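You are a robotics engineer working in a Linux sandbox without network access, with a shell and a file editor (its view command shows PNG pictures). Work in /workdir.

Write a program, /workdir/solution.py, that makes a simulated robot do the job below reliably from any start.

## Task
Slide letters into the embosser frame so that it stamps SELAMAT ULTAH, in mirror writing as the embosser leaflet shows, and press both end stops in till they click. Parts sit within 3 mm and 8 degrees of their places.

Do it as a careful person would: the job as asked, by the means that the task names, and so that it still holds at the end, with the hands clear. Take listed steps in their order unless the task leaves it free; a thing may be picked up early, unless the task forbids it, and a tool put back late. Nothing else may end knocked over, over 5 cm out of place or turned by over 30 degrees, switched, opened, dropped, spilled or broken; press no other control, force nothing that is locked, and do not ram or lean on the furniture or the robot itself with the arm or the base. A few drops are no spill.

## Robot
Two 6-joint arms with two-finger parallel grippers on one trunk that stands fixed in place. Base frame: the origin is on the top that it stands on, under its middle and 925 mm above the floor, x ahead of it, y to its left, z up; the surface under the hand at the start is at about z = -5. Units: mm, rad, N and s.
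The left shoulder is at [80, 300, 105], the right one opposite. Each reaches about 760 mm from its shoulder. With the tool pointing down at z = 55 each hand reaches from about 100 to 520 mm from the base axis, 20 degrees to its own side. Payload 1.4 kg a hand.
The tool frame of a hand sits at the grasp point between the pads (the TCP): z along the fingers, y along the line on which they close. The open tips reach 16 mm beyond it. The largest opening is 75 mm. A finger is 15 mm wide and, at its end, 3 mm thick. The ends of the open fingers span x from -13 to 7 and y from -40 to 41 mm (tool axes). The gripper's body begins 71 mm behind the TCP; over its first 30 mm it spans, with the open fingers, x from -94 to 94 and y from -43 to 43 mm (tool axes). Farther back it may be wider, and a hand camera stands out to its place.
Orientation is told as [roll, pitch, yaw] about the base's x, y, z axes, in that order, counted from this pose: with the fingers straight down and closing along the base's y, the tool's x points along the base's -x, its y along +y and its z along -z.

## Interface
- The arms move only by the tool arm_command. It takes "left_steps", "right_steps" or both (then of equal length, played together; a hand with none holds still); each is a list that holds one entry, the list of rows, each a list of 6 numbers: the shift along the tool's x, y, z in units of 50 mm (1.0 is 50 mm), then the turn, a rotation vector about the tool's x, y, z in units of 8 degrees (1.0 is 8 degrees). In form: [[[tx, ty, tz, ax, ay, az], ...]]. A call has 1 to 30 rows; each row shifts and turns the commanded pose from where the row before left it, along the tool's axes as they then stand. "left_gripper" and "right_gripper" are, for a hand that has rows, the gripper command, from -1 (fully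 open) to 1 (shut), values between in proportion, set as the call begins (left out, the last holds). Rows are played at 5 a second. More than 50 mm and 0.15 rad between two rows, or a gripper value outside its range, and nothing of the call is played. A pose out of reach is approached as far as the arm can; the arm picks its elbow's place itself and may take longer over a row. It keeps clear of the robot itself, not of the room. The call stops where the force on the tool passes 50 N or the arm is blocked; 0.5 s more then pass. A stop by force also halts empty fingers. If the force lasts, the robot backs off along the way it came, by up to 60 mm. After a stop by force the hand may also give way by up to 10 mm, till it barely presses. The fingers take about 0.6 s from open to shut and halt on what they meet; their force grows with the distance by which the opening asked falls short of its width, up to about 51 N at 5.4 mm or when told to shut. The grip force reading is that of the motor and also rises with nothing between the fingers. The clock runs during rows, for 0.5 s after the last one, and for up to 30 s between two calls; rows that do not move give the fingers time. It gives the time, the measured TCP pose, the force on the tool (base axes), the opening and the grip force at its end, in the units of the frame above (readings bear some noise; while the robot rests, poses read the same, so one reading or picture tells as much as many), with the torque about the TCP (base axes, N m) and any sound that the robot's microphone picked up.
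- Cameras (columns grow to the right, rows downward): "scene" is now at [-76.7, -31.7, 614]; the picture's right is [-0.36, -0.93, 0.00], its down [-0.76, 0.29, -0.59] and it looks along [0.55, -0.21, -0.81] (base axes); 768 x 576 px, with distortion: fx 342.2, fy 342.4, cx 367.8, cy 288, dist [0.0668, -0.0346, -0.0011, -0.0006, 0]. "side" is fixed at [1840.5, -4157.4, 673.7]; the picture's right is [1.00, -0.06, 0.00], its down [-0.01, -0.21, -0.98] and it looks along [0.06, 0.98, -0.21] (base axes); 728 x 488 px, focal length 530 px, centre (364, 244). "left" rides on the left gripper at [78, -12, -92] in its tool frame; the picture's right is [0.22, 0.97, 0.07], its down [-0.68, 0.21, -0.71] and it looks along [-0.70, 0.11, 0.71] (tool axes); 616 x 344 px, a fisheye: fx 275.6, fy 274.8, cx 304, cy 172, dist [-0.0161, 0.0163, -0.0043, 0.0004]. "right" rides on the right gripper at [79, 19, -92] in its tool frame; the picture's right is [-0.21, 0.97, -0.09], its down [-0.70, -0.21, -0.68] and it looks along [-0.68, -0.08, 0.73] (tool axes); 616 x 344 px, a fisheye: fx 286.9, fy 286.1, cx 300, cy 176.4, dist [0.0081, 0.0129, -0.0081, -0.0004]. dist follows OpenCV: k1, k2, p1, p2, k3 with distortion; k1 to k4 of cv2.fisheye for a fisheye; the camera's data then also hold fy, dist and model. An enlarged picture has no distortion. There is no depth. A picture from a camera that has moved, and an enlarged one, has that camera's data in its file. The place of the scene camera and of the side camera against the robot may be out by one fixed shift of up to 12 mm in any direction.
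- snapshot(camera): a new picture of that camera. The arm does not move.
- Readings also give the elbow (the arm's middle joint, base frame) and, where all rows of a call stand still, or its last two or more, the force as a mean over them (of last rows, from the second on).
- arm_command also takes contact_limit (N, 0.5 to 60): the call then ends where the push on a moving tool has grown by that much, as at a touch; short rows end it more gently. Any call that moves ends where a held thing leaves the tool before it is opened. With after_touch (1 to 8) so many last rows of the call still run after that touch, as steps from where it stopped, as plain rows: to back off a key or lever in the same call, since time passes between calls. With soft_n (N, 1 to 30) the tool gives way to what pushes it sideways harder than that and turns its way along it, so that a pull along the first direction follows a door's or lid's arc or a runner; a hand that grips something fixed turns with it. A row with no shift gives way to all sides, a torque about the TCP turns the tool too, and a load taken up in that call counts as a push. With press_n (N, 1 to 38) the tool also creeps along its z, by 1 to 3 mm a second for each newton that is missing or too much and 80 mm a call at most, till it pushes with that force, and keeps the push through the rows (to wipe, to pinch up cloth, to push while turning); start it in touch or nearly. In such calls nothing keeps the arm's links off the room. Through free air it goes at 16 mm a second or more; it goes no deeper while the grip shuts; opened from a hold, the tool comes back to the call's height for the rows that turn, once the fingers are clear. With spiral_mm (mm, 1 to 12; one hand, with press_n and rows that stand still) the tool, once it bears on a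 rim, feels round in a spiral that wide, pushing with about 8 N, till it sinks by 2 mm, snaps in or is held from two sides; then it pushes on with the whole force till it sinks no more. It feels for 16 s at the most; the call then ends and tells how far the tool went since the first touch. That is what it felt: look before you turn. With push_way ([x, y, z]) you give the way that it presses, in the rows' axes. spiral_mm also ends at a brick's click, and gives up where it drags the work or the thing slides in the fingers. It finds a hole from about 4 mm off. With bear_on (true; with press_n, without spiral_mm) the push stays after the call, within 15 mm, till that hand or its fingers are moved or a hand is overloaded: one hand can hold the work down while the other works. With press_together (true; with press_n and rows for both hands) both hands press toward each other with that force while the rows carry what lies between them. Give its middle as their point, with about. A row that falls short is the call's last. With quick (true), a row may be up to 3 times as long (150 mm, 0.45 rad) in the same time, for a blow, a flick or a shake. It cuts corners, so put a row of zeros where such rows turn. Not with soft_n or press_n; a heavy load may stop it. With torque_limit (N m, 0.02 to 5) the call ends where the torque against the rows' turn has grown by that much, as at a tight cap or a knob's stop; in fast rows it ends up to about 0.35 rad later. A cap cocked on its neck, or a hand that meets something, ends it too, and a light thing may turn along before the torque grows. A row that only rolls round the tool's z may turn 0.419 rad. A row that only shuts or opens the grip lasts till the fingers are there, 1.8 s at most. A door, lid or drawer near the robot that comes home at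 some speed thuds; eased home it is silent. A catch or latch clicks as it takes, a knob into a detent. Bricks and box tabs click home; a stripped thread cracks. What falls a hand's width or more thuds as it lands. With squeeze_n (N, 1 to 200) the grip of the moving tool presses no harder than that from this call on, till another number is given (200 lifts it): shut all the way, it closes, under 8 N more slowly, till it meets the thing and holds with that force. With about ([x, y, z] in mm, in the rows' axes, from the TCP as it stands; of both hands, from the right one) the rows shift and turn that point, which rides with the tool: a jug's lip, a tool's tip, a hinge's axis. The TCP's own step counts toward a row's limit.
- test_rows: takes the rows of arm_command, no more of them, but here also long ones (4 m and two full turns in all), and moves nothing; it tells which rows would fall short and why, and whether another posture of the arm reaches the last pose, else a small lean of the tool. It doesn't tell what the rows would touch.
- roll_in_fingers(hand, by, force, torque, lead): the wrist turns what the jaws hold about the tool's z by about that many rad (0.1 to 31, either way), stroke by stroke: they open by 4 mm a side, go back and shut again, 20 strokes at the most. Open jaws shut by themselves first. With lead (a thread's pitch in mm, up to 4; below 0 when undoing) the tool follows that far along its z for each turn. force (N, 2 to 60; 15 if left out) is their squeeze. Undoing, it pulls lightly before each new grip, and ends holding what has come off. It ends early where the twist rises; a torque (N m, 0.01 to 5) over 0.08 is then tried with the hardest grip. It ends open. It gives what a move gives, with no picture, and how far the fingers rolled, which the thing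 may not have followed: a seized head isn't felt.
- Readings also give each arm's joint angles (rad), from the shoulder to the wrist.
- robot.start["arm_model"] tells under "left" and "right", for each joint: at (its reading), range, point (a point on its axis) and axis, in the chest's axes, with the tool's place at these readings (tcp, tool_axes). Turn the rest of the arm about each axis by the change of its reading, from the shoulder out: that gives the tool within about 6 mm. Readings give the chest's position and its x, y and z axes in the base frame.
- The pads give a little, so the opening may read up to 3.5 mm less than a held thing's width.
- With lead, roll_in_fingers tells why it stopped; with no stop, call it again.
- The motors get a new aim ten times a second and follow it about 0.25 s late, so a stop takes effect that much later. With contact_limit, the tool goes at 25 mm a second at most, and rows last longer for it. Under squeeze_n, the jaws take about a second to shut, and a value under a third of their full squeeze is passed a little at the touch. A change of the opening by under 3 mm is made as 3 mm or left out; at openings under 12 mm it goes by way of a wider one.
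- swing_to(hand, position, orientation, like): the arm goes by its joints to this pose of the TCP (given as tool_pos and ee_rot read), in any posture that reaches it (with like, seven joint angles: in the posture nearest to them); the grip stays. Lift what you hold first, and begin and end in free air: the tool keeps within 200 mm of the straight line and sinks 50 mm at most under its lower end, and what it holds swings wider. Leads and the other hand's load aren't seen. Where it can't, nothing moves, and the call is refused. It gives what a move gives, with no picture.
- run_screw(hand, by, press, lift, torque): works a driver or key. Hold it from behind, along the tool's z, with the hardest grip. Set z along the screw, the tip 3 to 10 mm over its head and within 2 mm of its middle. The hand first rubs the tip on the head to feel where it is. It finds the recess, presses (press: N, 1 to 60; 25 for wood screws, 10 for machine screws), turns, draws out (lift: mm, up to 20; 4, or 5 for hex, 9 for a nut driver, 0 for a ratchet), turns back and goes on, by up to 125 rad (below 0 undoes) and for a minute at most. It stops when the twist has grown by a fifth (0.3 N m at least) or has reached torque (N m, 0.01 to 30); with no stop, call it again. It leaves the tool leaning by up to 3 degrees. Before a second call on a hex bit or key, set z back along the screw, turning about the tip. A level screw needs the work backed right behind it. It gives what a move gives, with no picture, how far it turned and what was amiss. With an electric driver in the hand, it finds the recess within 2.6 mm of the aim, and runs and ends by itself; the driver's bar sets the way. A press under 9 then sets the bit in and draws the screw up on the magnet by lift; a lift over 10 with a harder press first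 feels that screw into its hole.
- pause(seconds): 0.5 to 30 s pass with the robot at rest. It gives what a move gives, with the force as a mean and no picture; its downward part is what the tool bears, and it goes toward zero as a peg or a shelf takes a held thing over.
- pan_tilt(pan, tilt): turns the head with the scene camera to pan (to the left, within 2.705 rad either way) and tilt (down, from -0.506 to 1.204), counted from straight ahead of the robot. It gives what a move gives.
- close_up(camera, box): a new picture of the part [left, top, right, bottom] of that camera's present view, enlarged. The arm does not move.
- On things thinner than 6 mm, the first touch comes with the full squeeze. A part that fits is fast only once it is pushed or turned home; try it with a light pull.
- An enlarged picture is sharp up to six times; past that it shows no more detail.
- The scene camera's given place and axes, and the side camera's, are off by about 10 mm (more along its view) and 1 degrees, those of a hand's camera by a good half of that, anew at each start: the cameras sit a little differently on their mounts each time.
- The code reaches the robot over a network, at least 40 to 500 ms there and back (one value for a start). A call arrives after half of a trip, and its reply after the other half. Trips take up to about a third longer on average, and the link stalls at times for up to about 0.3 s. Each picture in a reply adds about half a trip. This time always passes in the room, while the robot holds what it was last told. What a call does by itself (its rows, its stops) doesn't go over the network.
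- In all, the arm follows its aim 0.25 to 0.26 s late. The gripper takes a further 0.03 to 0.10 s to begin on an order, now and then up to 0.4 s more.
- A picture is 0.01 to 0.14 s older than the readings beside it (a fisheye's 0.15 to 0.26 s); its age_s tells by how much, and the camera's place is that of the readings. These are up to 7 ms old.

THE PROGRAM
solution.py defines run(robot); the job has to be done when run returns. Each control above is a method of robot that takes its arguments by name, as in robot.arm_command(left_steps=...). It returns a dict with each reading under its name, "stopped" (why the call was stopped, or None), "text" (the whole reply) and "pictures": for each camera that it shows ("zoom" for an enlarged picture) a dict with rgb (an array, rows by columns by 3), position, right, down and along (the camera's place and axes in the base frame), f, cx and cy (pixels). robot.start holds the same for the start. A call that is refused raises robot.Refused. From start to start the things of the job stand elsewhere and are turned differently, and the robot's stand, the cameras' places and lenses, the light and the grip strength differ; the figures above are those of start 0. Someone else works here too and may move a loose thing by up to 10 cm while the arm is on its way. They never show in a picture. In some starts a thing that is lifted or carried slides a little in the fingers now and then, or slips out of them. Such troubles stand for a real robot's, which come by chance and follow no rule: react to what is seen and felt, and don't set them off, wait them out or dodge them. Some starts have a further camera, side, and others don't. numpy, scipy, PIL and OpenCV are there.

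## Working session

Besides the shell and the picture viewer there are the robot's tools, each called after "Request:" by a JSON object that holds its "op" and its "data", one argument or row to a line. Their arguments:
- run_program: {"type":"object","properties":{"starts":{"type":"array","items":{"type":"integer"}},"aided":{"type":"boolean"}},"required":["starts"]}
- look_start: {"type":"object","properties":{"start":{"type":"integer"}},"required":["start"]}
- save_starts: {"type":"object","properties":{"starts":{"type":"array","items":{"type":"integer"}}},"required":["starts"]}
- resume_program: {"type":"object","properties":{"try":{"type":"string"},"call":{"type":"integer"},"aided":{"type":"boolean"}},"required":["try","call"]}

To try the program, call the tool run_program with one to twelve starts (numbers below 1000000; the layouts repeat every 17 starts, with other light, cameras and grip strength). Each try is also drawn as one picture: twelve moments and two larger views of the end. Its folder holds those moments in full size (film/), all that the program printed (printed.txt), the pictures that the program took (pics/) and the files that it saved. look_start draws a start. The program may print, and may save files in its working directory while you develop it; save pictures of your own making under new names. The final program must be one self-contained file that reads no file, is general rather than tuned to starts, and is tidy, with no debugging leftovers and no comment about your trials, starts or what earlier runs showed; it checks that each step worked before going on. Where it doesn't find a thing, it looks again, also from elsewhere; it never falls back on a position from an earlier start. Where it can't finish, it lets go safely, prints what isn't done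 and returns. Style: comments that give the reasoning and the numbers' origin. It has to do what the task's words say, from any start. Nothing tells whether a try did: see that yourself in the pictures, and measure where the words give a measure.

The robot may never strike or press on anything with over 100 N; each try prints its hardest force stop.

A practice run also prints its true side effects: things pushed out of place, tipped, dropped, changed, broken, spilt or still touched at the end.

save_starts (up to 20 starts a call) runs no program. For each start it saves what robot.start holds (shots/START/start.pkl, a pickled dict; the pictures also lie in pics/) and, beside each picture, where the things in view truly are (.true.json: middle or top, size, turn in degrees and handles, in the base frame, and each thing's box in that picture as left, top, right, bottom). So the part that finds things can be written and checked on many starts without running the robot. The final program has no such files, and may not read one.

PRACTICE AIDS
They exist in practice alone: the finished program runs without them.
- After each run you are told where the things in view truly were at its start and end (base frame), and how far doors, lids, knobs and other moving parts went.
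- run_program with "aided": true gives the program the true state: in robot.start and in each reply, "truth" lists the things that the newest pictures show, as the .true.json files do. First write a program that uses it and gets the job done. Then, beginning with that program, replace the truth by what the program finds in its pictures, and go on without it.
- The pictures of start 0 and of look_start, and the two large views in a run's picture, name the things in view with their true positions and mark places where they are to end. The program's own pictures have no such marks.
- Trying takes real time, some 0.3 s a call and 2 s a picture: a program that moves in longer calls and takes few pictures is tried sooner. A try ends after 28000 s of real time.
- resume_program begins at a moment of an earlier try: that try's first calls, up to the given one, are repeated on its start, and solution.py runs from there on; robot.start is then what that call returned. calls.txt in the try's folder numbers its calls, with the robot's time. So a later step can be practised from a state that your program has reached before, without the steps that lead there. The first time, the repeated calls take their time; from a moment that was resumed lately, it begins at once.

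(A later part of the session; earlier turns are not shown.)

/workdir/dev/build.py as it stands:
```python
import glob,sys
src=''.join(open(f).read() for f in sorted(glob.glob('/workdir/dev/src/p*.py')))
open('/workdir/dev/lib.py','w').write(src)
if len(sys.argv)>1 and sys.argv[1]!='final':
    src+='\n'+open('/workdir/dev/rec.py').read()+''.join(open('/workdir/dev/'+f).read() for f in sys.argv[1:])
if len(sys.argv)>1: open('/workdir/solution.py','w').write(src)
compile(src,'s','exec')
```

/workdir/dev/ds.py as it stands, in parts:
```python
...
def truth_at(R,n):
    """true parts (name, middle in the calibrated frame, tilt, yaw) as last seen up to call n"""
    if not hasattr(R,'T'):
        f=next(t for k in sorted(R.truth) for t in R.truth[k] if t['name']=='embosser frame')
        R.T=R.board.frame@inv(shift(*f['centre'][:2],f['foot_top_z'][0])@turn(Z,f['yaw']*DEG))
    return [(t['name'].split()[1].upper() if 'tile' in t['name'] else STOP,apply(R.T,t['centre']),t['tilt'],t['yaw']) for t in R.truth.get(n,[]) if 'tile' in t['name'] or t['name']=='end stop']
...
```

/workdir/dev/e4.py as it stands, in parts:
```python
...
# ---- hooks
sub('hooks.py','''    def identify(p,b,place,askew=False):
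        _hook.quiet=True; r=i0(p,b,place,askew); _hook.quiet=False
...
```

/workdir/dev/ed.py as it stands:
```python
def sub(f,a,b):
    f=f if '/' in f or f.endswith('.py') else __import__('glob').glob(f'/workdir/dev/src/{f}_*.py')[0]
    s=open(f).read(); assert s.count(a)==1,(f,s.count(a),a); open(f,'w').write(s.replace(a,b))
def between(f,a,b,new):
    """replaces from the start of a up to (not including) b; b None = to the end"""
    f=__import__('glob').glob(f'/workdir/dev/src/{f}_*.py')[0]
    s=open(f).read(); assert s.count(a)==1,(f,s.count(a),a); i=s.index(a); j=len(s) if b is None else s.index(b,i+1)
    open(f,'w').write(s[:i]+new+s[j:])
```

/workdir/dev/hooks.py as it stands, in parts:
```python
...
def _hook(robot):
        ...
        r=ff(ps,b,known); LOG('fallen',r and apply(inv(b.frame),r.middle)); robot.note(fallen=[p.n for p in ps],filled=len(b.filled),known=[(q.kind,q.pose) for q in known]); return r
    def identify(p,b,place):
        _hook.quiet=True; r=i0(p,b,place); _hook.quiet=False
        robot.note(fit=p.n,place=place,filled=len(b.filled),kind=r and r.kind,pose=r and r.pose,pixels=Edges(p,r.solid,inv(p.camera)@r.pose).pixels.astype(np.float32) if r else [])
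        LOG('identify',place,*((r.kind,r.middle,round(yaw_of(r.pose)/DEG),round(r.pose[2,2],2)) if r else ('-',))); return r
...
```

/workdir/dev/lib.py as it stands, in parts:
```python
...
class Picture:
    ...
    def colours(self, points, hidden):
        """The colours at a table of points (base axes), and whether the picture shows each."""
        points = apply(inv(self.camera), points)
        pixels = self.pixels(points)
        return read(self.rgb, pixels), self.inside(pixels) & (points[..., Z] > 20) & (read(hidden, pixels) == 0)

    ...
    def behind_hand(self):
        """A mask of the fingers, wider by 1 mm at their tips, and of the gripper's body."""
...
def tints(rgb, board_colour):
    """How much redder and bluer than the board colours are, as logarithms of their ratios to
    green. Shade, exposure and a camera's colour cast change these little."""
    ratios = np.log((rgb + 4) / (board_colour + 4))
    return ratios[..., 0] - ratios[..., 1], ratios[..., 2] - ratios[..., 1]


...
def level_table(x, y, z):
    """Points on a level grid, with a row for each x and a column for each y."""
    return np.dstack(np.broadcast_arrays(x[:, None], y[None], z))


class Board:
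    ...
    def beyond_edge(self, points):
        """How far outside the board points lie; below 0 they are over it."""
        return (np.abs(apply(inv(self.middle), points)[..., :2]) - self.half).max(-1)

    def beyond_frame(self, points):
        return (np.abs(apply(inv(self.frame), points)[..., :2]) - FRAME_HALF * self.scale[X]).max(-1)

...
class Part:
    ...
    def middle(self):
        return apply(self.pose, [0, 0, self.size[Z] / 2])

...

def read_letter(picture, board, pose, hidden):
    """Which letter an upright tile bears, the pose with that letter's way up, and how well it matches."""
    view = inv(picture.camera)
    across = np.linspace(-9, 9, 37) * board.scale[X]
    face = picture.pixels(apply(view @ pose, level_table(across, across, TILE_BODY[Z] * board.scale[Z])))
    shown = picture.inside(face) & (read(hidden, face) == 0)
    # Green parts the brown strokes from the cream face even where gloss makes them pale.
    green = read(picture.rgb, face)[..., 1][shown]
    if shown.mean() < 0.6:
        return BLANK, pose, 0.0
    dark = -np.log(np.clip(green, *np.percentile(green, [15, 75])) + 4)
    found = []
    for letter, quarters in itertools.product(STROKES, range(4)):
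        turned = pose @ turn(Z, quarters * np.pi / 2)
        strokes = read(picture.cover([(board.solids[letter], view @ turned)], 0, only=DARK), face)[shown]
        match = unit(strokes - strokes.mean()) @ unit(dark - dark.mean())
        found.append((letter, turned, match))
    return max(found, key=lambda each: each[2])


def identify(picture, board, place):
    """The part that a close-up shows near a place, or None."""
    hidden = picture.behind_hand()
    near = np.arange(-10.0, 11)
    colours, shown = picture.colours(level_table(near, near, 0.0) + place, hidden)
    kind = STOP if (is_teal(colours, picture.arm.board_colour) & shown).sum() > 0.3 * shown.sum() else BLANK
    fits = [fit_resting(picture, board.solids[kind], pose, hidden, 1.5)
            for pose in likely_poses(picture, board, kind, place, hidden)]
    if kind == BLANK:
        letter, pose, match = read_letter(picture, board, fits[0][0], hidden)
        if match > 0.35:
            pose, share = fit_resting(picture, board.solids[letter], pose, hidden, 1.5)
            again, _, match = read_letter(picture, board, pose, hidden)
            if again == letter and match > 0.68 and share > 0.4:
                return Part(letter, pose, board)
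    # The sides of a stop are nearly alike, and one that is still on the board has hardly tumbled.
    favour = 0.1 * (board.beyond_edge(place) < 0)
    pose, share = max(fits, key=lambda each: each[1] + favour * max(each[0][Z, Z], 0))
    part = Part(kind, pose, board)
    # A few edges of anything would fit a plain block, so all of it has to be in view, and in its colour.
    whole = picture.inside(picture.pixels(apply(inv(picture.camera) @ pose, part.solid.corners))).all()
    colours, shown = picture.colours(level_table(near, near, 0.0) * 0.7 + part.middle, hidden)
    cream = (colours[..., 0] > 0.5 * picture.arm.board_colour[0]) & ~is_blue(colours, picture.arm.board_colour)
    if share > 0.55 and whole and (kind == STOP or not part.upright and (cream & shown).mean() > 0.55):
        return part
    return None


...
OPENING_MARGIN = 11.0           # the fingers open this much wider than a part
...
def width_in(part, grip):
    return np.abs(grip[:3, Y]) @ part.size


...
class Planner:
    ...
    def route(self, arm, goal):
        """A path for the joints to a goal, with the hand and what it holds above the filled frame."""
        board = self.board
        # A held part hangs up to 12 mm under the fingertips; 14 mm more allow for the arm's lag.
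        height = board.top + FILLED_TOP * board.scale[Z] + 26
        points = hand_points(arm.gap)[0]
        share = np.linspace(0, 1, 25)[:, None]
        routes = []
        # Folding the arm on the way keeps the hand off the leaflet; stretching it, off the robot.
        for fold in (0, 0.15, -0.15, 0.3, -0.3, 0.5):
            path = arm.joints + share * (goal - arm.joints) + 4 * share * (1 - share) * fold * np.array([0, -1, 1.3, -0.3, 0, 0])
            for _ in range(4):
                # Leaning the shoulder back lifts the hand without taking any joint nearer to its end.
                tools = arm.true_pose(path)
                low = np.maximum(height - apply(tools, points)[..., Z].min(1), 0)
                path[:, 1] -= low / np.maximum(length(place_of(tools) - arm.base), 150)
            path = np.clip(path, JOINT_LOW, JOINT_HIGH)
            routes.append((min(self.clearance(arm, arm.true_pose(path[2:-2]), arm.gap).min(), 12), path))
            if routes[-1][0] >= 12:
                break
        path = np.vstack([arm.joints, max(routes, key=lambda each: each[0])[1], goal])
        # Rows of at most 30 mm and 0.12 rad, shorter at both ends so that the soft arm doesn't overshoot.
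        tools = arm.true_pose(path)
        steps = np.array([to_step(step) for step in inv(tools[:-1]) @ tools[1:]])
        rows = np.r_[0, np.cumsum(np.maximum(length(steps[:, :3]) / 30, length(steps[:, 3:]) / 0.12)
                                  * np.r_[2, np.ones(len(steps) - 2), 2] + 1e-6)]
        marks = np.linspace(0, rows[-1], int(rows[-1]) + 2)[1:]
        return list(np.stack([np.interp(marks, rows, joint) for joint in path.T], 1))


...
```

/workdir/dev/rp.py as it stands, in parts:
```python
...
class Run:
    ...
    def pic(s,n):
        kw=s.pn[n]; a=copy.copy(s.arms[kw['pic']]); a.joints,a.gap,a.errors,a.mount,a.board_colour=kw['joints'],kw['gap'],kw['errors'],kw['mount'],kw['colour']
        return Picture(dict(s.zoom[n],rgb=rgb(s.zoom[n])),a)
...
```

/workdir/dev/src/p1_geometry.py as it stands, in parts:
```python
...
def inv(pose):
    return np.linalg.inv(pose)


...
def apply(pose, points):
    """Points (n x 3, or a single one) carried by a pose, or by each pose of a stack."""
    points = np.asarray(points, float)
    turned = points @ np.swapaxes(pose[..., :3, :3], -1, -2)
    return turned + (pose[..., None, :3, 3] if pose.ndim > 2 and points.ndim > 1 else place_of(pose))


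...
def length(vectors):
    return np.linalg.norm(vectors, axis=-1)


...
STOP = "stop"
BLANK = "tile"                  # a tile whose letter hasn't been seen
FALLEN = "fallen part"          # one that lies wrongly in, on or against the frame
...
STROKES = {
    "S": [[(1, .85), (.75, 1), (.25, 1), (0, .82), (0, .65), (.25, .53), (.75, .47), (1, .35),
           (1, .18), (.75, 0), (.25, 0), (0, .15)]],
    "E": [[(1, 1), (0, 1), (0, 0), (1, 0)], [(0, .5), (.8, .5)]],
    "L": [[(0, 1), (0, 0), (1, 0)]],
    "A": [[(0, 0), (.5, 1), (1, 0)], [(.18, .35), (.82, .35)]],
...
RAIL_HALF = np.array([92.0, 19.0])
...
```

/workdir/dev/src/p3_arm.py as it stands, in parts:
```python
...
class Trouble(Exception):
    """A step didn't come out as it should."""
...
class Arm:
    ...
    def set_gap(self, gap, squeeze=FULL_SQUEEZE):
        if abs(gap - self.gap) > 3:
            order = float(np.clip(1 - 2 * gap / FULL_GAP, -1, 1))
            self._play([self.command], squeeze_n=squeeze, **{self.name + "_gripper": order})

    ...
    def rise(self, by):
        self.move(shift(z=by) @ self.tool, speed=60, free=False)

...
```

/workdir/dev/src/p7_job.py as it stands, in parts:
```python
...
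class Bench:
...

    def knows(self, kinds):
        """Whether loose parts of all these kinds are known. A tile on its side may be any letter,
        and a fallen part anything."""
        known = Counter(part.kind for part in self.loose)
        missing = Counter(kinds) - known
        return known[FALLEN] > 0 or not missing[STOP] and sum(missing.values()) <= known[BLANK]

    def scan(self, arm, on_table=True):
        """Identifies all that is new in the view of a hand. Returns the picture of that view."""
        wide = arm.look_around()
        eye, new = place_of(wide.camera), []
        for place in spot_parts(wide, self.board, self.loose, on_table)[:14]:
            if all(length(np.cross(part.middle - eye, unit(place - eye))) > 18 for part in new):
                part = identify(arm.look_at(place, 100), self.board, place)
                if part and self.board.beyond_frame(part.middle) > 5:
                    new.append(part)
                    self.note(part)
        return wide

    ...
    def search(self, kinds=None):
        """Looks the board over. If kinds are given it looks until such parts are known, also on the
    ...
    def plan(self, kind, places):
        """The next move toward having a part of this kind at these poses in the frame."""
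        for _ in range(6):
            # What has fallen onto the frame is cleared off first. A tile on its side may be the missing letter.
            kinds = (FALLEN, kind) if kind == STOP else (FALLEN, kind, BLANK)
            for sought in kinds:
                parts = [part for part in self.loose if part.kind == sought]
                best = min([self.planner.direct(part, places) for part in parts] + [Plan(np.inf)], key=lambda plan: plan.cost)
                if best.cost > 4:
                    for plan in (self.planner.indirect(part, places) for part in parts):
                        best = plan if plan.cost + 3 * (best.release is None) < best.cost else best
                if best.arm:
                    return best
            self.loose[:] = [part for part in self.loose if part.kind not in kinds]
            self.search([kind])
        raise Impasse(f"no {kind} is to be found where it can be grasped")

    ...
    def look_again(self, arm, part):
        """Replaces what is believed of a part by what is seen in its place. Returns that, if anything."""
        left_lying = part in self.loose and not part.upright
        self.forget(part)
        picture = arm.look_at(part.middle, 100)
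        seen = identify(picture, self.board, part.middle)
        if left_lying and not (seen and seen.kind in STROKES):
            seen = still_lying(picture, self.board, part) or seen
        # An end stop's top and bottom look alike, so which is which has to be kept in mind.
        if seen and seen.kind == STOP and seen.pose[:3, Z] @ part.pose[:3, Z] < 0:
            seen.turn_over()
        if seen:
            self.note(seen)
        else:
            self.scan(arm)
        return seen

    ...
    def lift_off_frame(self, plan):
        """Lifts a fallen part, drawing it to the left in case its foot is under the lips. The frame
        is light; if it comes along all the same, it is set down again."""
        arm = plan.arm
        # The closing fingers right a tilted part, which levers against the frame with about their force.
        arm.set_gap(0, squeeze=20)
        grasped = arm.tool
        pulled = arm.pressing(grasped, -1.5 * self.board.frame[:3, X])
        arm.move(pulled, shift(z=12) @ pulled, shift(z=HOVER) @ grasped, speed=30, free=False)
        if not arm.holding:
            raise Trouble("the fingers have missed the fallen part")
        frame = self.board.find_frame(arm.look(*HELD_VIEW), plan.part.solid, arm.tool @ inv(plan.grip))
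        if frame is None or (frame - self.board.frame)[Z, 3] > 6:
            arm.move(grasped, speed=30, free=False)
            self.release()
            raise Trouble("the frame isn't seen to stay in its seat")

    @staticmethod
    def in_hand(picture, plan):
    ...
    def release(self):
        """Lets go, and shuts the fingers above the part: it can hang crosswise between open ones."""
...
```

```bash
cd /workdir/dev; cp -r src old/src_019
cat > e5.py <<'E'
from ed import *
sub('p5','''def read_letter(picture, board, pose, hidden):
    """Which letter an upright tile bears, the pose with that letter's way up, and how well it matches."""''',
'''def read_letter(picture, board, pose, hidden, expected):
    """Which letter an upright tile bears, the pose with that letter's way up, and how well it matches.
    Part of one letter looks like part of another, so a face that is partly hidden can only bear out the expected one."""''')
sub('p5','''        found.append((letter, turned, match))
    return max(found, key=lambda each: each[2])
''','''        found.append((letter, turned, match))
    letter, turned, match = max(found, key=lambda each: each[2])
    return (letter, turned, match) if shown.mean() > 0.88 or letter == expected else (BLANK, pose, 0.0)
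''')
sub('p5','def identify(picture, board, place):','def identify(picture, board, place, expected=None):')
sub('p5','read_letter(picture, board, fits[0][0], hidden)','read_letter(picture, board, fits[0][0], hidden, expected)')
sub('p5','again, _, match = read_letter(picture, board, pose, hidden)','again, _, match = read_letter(picture, board, pose, hidden, expected)')
sub('p7','seen = identify(picture, self.board, part.middle)','seen = identify(picture, self.board, part.middle, part.kind)')
sub('p7','''                if part and self.board.beyond_frame(part.middle) > 5:
''','''                # The leaflet has parts drawn on it.
                if part and self.board.beyond_frame(part.middle) > 5 and apply(inv(self.board.leaflet), part.middle)[Y] < -5:
''')
between('p7','    def knows(self','    def scan(','''    def knows(self, kinds):
        """Whether loose parts of all these kinds are known. A fallen part may be of any kind."""
        known = Counter(part.kind for part in self.loose)
        return known[FALLEN] > 0 or not Counter(kinds) - known

''')
sub('p7','''        for _ in range(6):
            # What has fallen''','''        for again in range(6):
            # What has fallen''')
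sub('p7','''            self.search([kind])
''','''            if again == 2:
                # The tile may have been taken for another, so all letters are read anew.
                self.loose[:] = [part for part in self.loose if part.kind == STOP]
                self.search()
            self.search([kind])
''')
sub('p7','''        # The closing fingers right a tilted part, which levers against the frame with about their force.
        arm.set_gap(0, squeeze=20)
        grasped = arm.tool
''','''        for _ in range(4):
            # The closing fingers right a tilted part, which levers against the frame with about their force.
            arm.set_gap(0, squeeze=20)
            # A little too low, their tips close on the rail in which the channel runs, which is wider than a part.
            if arm.gap < 2 * RAIL_HALF[Y] * self.board.scale[Y] - 4:
                break
            arm.set_gap(arm.gap + 6)
            arm.rise(3)
        else:
            raise Trouble("the fingers close on the frame, not on the fallen part")
        grasped = arm.tool
''')
sub('p7','''        self.release()
        part = Part(plan.part.kind, tool @ held, self.board)
''','''        self.release()
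        arm.set_gap(width_in(plan.part, plan.grip) + OPENING_MARGIN)     # shut, the fingers hide the part
        part = Part(plan.part.kind, tool @ held, self.board)
''')
sub('hooks.py','''    def identify(p,b,place):
        _hook.quiet=True; r=i0(p,b,place)''','''    def identify(p,b,place,*e):
        _hook.quiet=True; r=i0(p,b,place,*e)''')
E
PYTHONPATH=. python e5.py; python build.py hooks.py
cat > t_blank.py <<'E'
from ds import *; import re,glob
from multiprocessing import Pool
def one(d):
    run,st=map(int,re.findall(r'(\d+)_start(\d+)',d)[0]); out=[]
    if (run,st) in((19,20),(19,4)): return out
    R=Run(run,st); nb=[n for n,kw in R.notes if 'board' in kw]+[10**6]
    for k in R.ids:
        if k['kind']!=BLANK or k['fit']>nb[1]-40: continue
        p=R.pic(k['fit']); part=Part(BLANK,k['pose'],R.board)
        T=[t for t in truth_at(R,k['fit']) if length(t[1][:2]-part.middle[:2])<10]
        near=np.arange(-10.0,11); col,sh=p.colours(level_table(near,near,0.0)*0.7+part.middle,p.behind_hand())
        red,blue=tints(col,p.arm.board_colour); w=(2*red-blue)[sh]
        out.append((run,st,k['fit'],T[0][2] if T else None,R.board.beyond_edge(part.middle).round(),np.percentile(w,[20,50,80]).round(2)))
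    ws=[]
    for k in [k for k in R.ids if k['kind'] in STROKES][:14]:
        p=R.pic(k['fit']); part=Part(BLANK,k['pose'],R.board)
        near=np.arange(-10.0,11); col,sh=p.colours(level_table(near,near,0.0)*0.7+part.middle,p.behind_hand())
        red,blue=tints(col,p.arm.board_colour); ws.append(np.percentile((2*red-blue)[sh],20))
    return [o+(np.percentile(ws,[0,50,100]).round(2),) for o in out]
with Pool(2) as P:
    for o in sum(P.map(one,sorted(glob.glob('/workdir/runs/01[89]_start*'))),[]): print(*o)
E
python t_blank.py
```

```text
18 0 283 90 -166.0 [0.64 0.65 0.76] [0.49 0.55 0.68]
18 0 359 90 -112.0 [0.5  0.51 0.52] [0.49 0.55 0.68]
18 0 367 90 -114.0 [0.53 0.54 0.57] [0.49 0.55 0.68]
18 0 381 90 -95.0 [0.54 0.55 0.55] [0.49 0.55 0.68]
18 0 402 90 -166.0 [0.66 0.67 0.76] [0.49 0.55 0.68]
18 0 414 90 -165.0 [0.54 0.55 0.56] [0.49 0.55 0.68]
18 0 418 90 -165.0 [0.77 0.86 2.1 ] [0.49 0.55 0.68]
18 0 533 102 -155.0 [0.55 0.56 0.64] [0.49 0.55 0.68]
18 0 572 102 -140.0 [0.63 0.65 0.76] [0.49 0.55 0.68]
18 0 642 102 -151.0 [0.65 0.66 0.68] [0.49 0.55 0.68]
18 0 860 102 -156.0 [0.61 0.66 0.67] [0.49 0.55 0.68]
18 0 873 102 -151.0 [0.54 0.56 0.57] [0.49 0.55 0.68]
18 0 876 102 -154.0 [0.51 0.52 0.52] [0.49 0.55 0.68]
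18 0 893 102 -140.0 [0.53 0.56 0.58] [0.49 0.55 0.68]
18 0 896 102 -137.0 [0.58 0.98 1.54] [0.49 0.55 0.68]
18 1 323 102 -111.0 [0.54 0.57 0.79] [0.54 0.66 0.76]
18 1 327 102 -110.0 [0.72 0.75 0.77] [0.54 0.66 0.76]
18 1 339 102 -70.0 [0.71 0.73 0.75] [0.54 0.66 0.76]
18 1 362 0 -77.0 [1.23 1.26 1.28] [0.54 0.66 0.76]
18 1 364 0 -71.0 [0.9  0.93 0.97] [0.54 0.66 0.76]
18 1 377 90 -70.0 [0.71 0.73 0.75] [0.54 0.66 0.76]
18 1 570 90 -73.0 [0.69 0.7  0.73] [0.54 0.66 0.76]
18 13 396 180 -100.0 [0.42 0.42 0.85] [0.52 0.62 0.7 ]
18 13 508 None 51.0 [0.6  0.6  0.61] [0.52 0.62 0.7 ]
18 13 511 180 -102.0 [0.53 0.56 0.58] [0.52 0.62 0.7 ]
18 13 525 90 -84.0 [0.98 1.01 1.1 ] [0.52 0.62 0.7 ]
18 13 529 90 -86.0 [0.9  0.99 2.26] [0.52 0.62 0.7 ]
18 2 66 103 25.0 [0.96 0.99 1.03] [0.4  0.59 0.87]
18 2 463 103 31.0 [1.   1.02 1.06] [0.4  0.59 0.87]
18 2 477 103 -65.0 [0.77 0.78 0.83] [0.4  0.59 0.87]
18 2 480 103 -67.0 [0.6  0.63 0.68] [0.4  0.59 0.87]
18 2 506 103 29.0 [0.96 0.99 1.47] [0.4  0.59 0.87]
18 2 510 103 31.0 [0.84 0.85 0.87] [0.4  0.59 0.87]
18 2 522 103 -66.0 [0.79 0.82 0.86] [0.4  0.59 0.87]
18 2 525 103 -66.0 [0.94 1.03 1.23] [0.4  0.59 0.87]
18 6 519 90 -116.0 [0.77 0.79 0.92] [0.51 0.65 0.78]
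19 12 572 None 70.0 [0.97 0.99 1.  ] [0.61 0.67 0.75]
19 19 83 103 30.0 [1.1  1.11 1.13] [0.74 0.87 0.99]
19 19 327 103 32.0 [1.11 1.12 1.13] [0.74 0.87 0.99]
19 19 342 103 -66.0 [0.93 0.95 0.97] [0.74 0.87 0.99]
19 19 345 103 -68.0 [0.8  0.8  0.81] [0.74 0.87 0.99]
19 19 391 103 30.0 [1.13 1.16 1.47] [0.74 0.87 0.99]
19 19 536 103 31.0 [0.96 0.97 0.99] [0.74 0.87 0.99]
19 19 549 103 -65.0 [0.91 0.93 0.95] [0.74 0.87 0.99]
19 19 552 103 -67.0 [0.99 1.04 1.16] [0.74 0.87 0.99]
19 19 668 None 63.0 [0.85 0.93 1.23] [0.74 0.87 0.99]
19 19 743 None 68.0 [0.84 0.85 0.86] [0.74 0.87 0.99]
19 19 895 None 62.0 [0.85 0.93 1.23] [0.74 0.87 0.99]
19 9 368 None -2.0 [0.11 0.98 1.42] [0.48 0.57 0.71]
```

Request:
{"op": "run_program", "data": {
  "starts": [19,20,36,37,38,44,35,39,40,42,46,50],
  "aided": true
}}

```text
start 19: the simulator could not run this start; take another

start 20: the simulator could not run this start; take another

start 36: the simulator could not run this start; take another

start 37: the simulator could not run this start; take another

start 38: the simulator could not run this start; take another

start 44: the simulator could not run this start; take another

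start 35: the simulator could not run this start; take another

start 39: the simulator could not run this start; take another

start 40: the simulator could not run this start; take another

start 42: the simulator could not run this start; take another

start 46: the simulator could not run this start; take another

start 50: the simulator could not run this start; take another
```

```bash
df -h /workdir /tmp | cat; du -sh /workdir/runs; ls /workdir/runs | tail -14; ls -la /workdir/runs/$(ls /workdir/runs | tail -1) | head; free -g; cd /workdir; python -c "import solution; print('ok')"
```

```text
Filesystem      Size  Used Avail Use% Mounted on
/dev/vda        252G   13G   69G  16% /
/dev/vda        252G   13G   69G  16% /
11G	/workdir/runs
019_start8
019_start9
020_start19
020_start20
020_start35
020_start36
020_start37
020_start38
020_start39
020_start40
020_start42
020_start44
020_start46
020_start50
total 1456
drwxr-xr-x   4 agent agent    4096 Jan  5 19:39 .
drwxr-xr-x 103 agent agent    4096 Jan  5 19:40 ..
drwxr-xr-x   2 agent agent   12288 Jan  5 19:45 .link
-rw-r--r--   1 agent agent    4438 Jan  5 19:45 dev.txt
-rw-r--r--   1 agent agent 1342967 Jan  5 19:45 log.pkl
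drwxr-xr-x   2 agent agent    4096 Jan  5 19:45 pics
-rw-r--r--   1 agent agent       0 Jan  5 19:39 printed.txt
-rw-r--r--   1 agent agent  113902 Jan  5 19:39 solution.py
               total        used        free      shared  buff/cache   available
Mem:               3           0           3           0           0           3
Swap:              0           0           0
ok
```

```bash
cd /workdir/runs; for d in 020_*; do echo $d $(tail -1 $d/dev.txt | cut -c1-80); done; ps aux | grep -c solution; ps aux --sort=-rss | head -4 | cut -c1-150
```

```text
020_start19 [169] pick L left [304.9 141.6 30.8] tilt 4 cost 0.0 to frame
020_start20 [158] dip [-0.8 -0.1 -0.2 -0.1 0.3 -0.3] depth 7.0 tips 2.1 F [0.1, 0.8, 5.5]
020_start35 [194] part L left 92.6 [-0.7 0.5 -0.3 -0. 0. 0.2] [0.83, 0.74, 0.71]
020_start36 [168] held slip [0.8 0.5 0.4] frame [ 1.8 -0. 0.9] rel [-5.2 2.6 14.5 9.3
020_start37 [171] held slip [-0.8 -1.8 -0.4] frame [-1.4 -0.5 2. ] rel [-4.5 3.7 14.8 9
020_start38 [199] part A left 85.3 [-1.4 -0.2 -0.3 -0. -0. -0.3] [0.94, 0.71, 0.71]
020_start39 [144] gap 16.8
020_start40 [128] part E right 124.4 [-0.1 0.8 -1. 0.5 0.1 0.1] [0.95, 0.84, 0.53]
020_start42 [150] part E left 130.9 [-1.4 -0.2 0.2 -0.1 -0.2 -0.2] [0.86, 0.92, 0.9]
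020_start44 [191] dip [-1. -0.2 0.2 0.3 0.4 0. ] depth 7.3 tips 3.6 F [-1.3, 2.5, 5.9
020_start46 [171] held slip [ 0.9 -1.3 1.5] frame [ 1.4 -0.1 1.2] rel [-2.7 3.7 12.2 10
020_start50 [219] pick M right [ 329. -207.9 29.7] tilt 7 cost 0.1 to [295.8 75.4 5.5]
1
USER       PID %CPU %MEM    VSZ   RSS TTY      STAT START   TIME COMMAND
root         1  0.5  0.3  66164 14164 ?        S<Ll 06:56   4:11 /process_api --firecracker-init --addr 0.0.0.0:2024 --max-ws-buffer-size 32768 --bloc
agent      450  0.0  0.1   6284  5280 ?        Ss   06:57   0:00 bash /dev/fd/3
```

```bash
dmesg 2>&1 | tail -5 | cut -c1-200; free -m; cd /workdir/runs; ls -la --time-style=full-iso 020_*/dev.txt | awk '{print $7,$9}'; grep -h TROUBLE 020_*/dev.txt | head; cat ../dev/rec.py
```

```text
bash: line 399: dmesg: command not found
               total        used        free      shared  buff/cache   available
Mem:            3983         332        3701          13         146        3651
Swap:              0           0           0
19:45:30.008177010 020_start19/dev.txt
19:45:27.856176920 020_start20/dev.txt
19:45:20.692176617 020_start35/dev.txt
19:45:21.384176647 020_start36/dev.txt
19:45:28.340176940 020_start37/dev.txt
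19:45:21.516176652 020_start38/dev.txt
19:45:29.292176980 020_start39/dev.txt
19:45:16.100176424 020_start40/dev.txt
19:45:21.156176637 020_start42/dev.txt
19:45:27.204176892 020_start44/dev.txt
19:45:26.044176843 020_start46/dev.txt
19:45:31.160177059 020_start50/dev.txt
import pickle as _pk, time as _tm
class Rec:
    """dev only: logs every call and reply"""
    def __init__(s,robot):
        s._r=robot; s.start=robot.start; s.Refused=robot.Refused; s._f=open('log.pkl','wb'); s.n=0
        s._put('start',{},robot.start,0)
    def _put(s,name,kw,r,dt):
        q={k:v for k,v in r.items() if k!='pictures'}
        q['pictures']={c:{a:b for a,b in p.items() if a!='rgb'} for c,p in r.get('pictures',{}).items()}
        _pk.dump((s.n,name,kw,q,dt),s._f); s._f.flush()
    def note(s,**kw):
        _pk.dump((s.n,'note',kw,{},0),s._f); s._f.flush()
    def __getattr__(s,name):
        f=getattr(s._r,name)
        def g(**kw):
            t=_tm.time(); s.n+=1
            if s.n>1200: raise RuntimeError('dev cap')
            try: r=f(**kw)
            except s.Refused as e:
                s._put(name,kw,{'refused':str(e)},_tm.time()-t); raise
            s._put(name,kw,r,_tm.time()-t); return r
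        return g
```

```bash
cd /workdir; rm -rf runs/020_*/pics runs/00[1-9]_*/pics runs/01[0-6]_*/pics; (nohup setsid bash -c 'for i in $(seq 700); do echo $(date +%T) $(free -m | awk "/Mem/{print \$7}") $(ps -eo rss --sort=-rss | sed -n 2p); sleep 5; done > /tmp/mem.txt' >/dev/null 2>&1 &) ; echo started
```

```text
started
```

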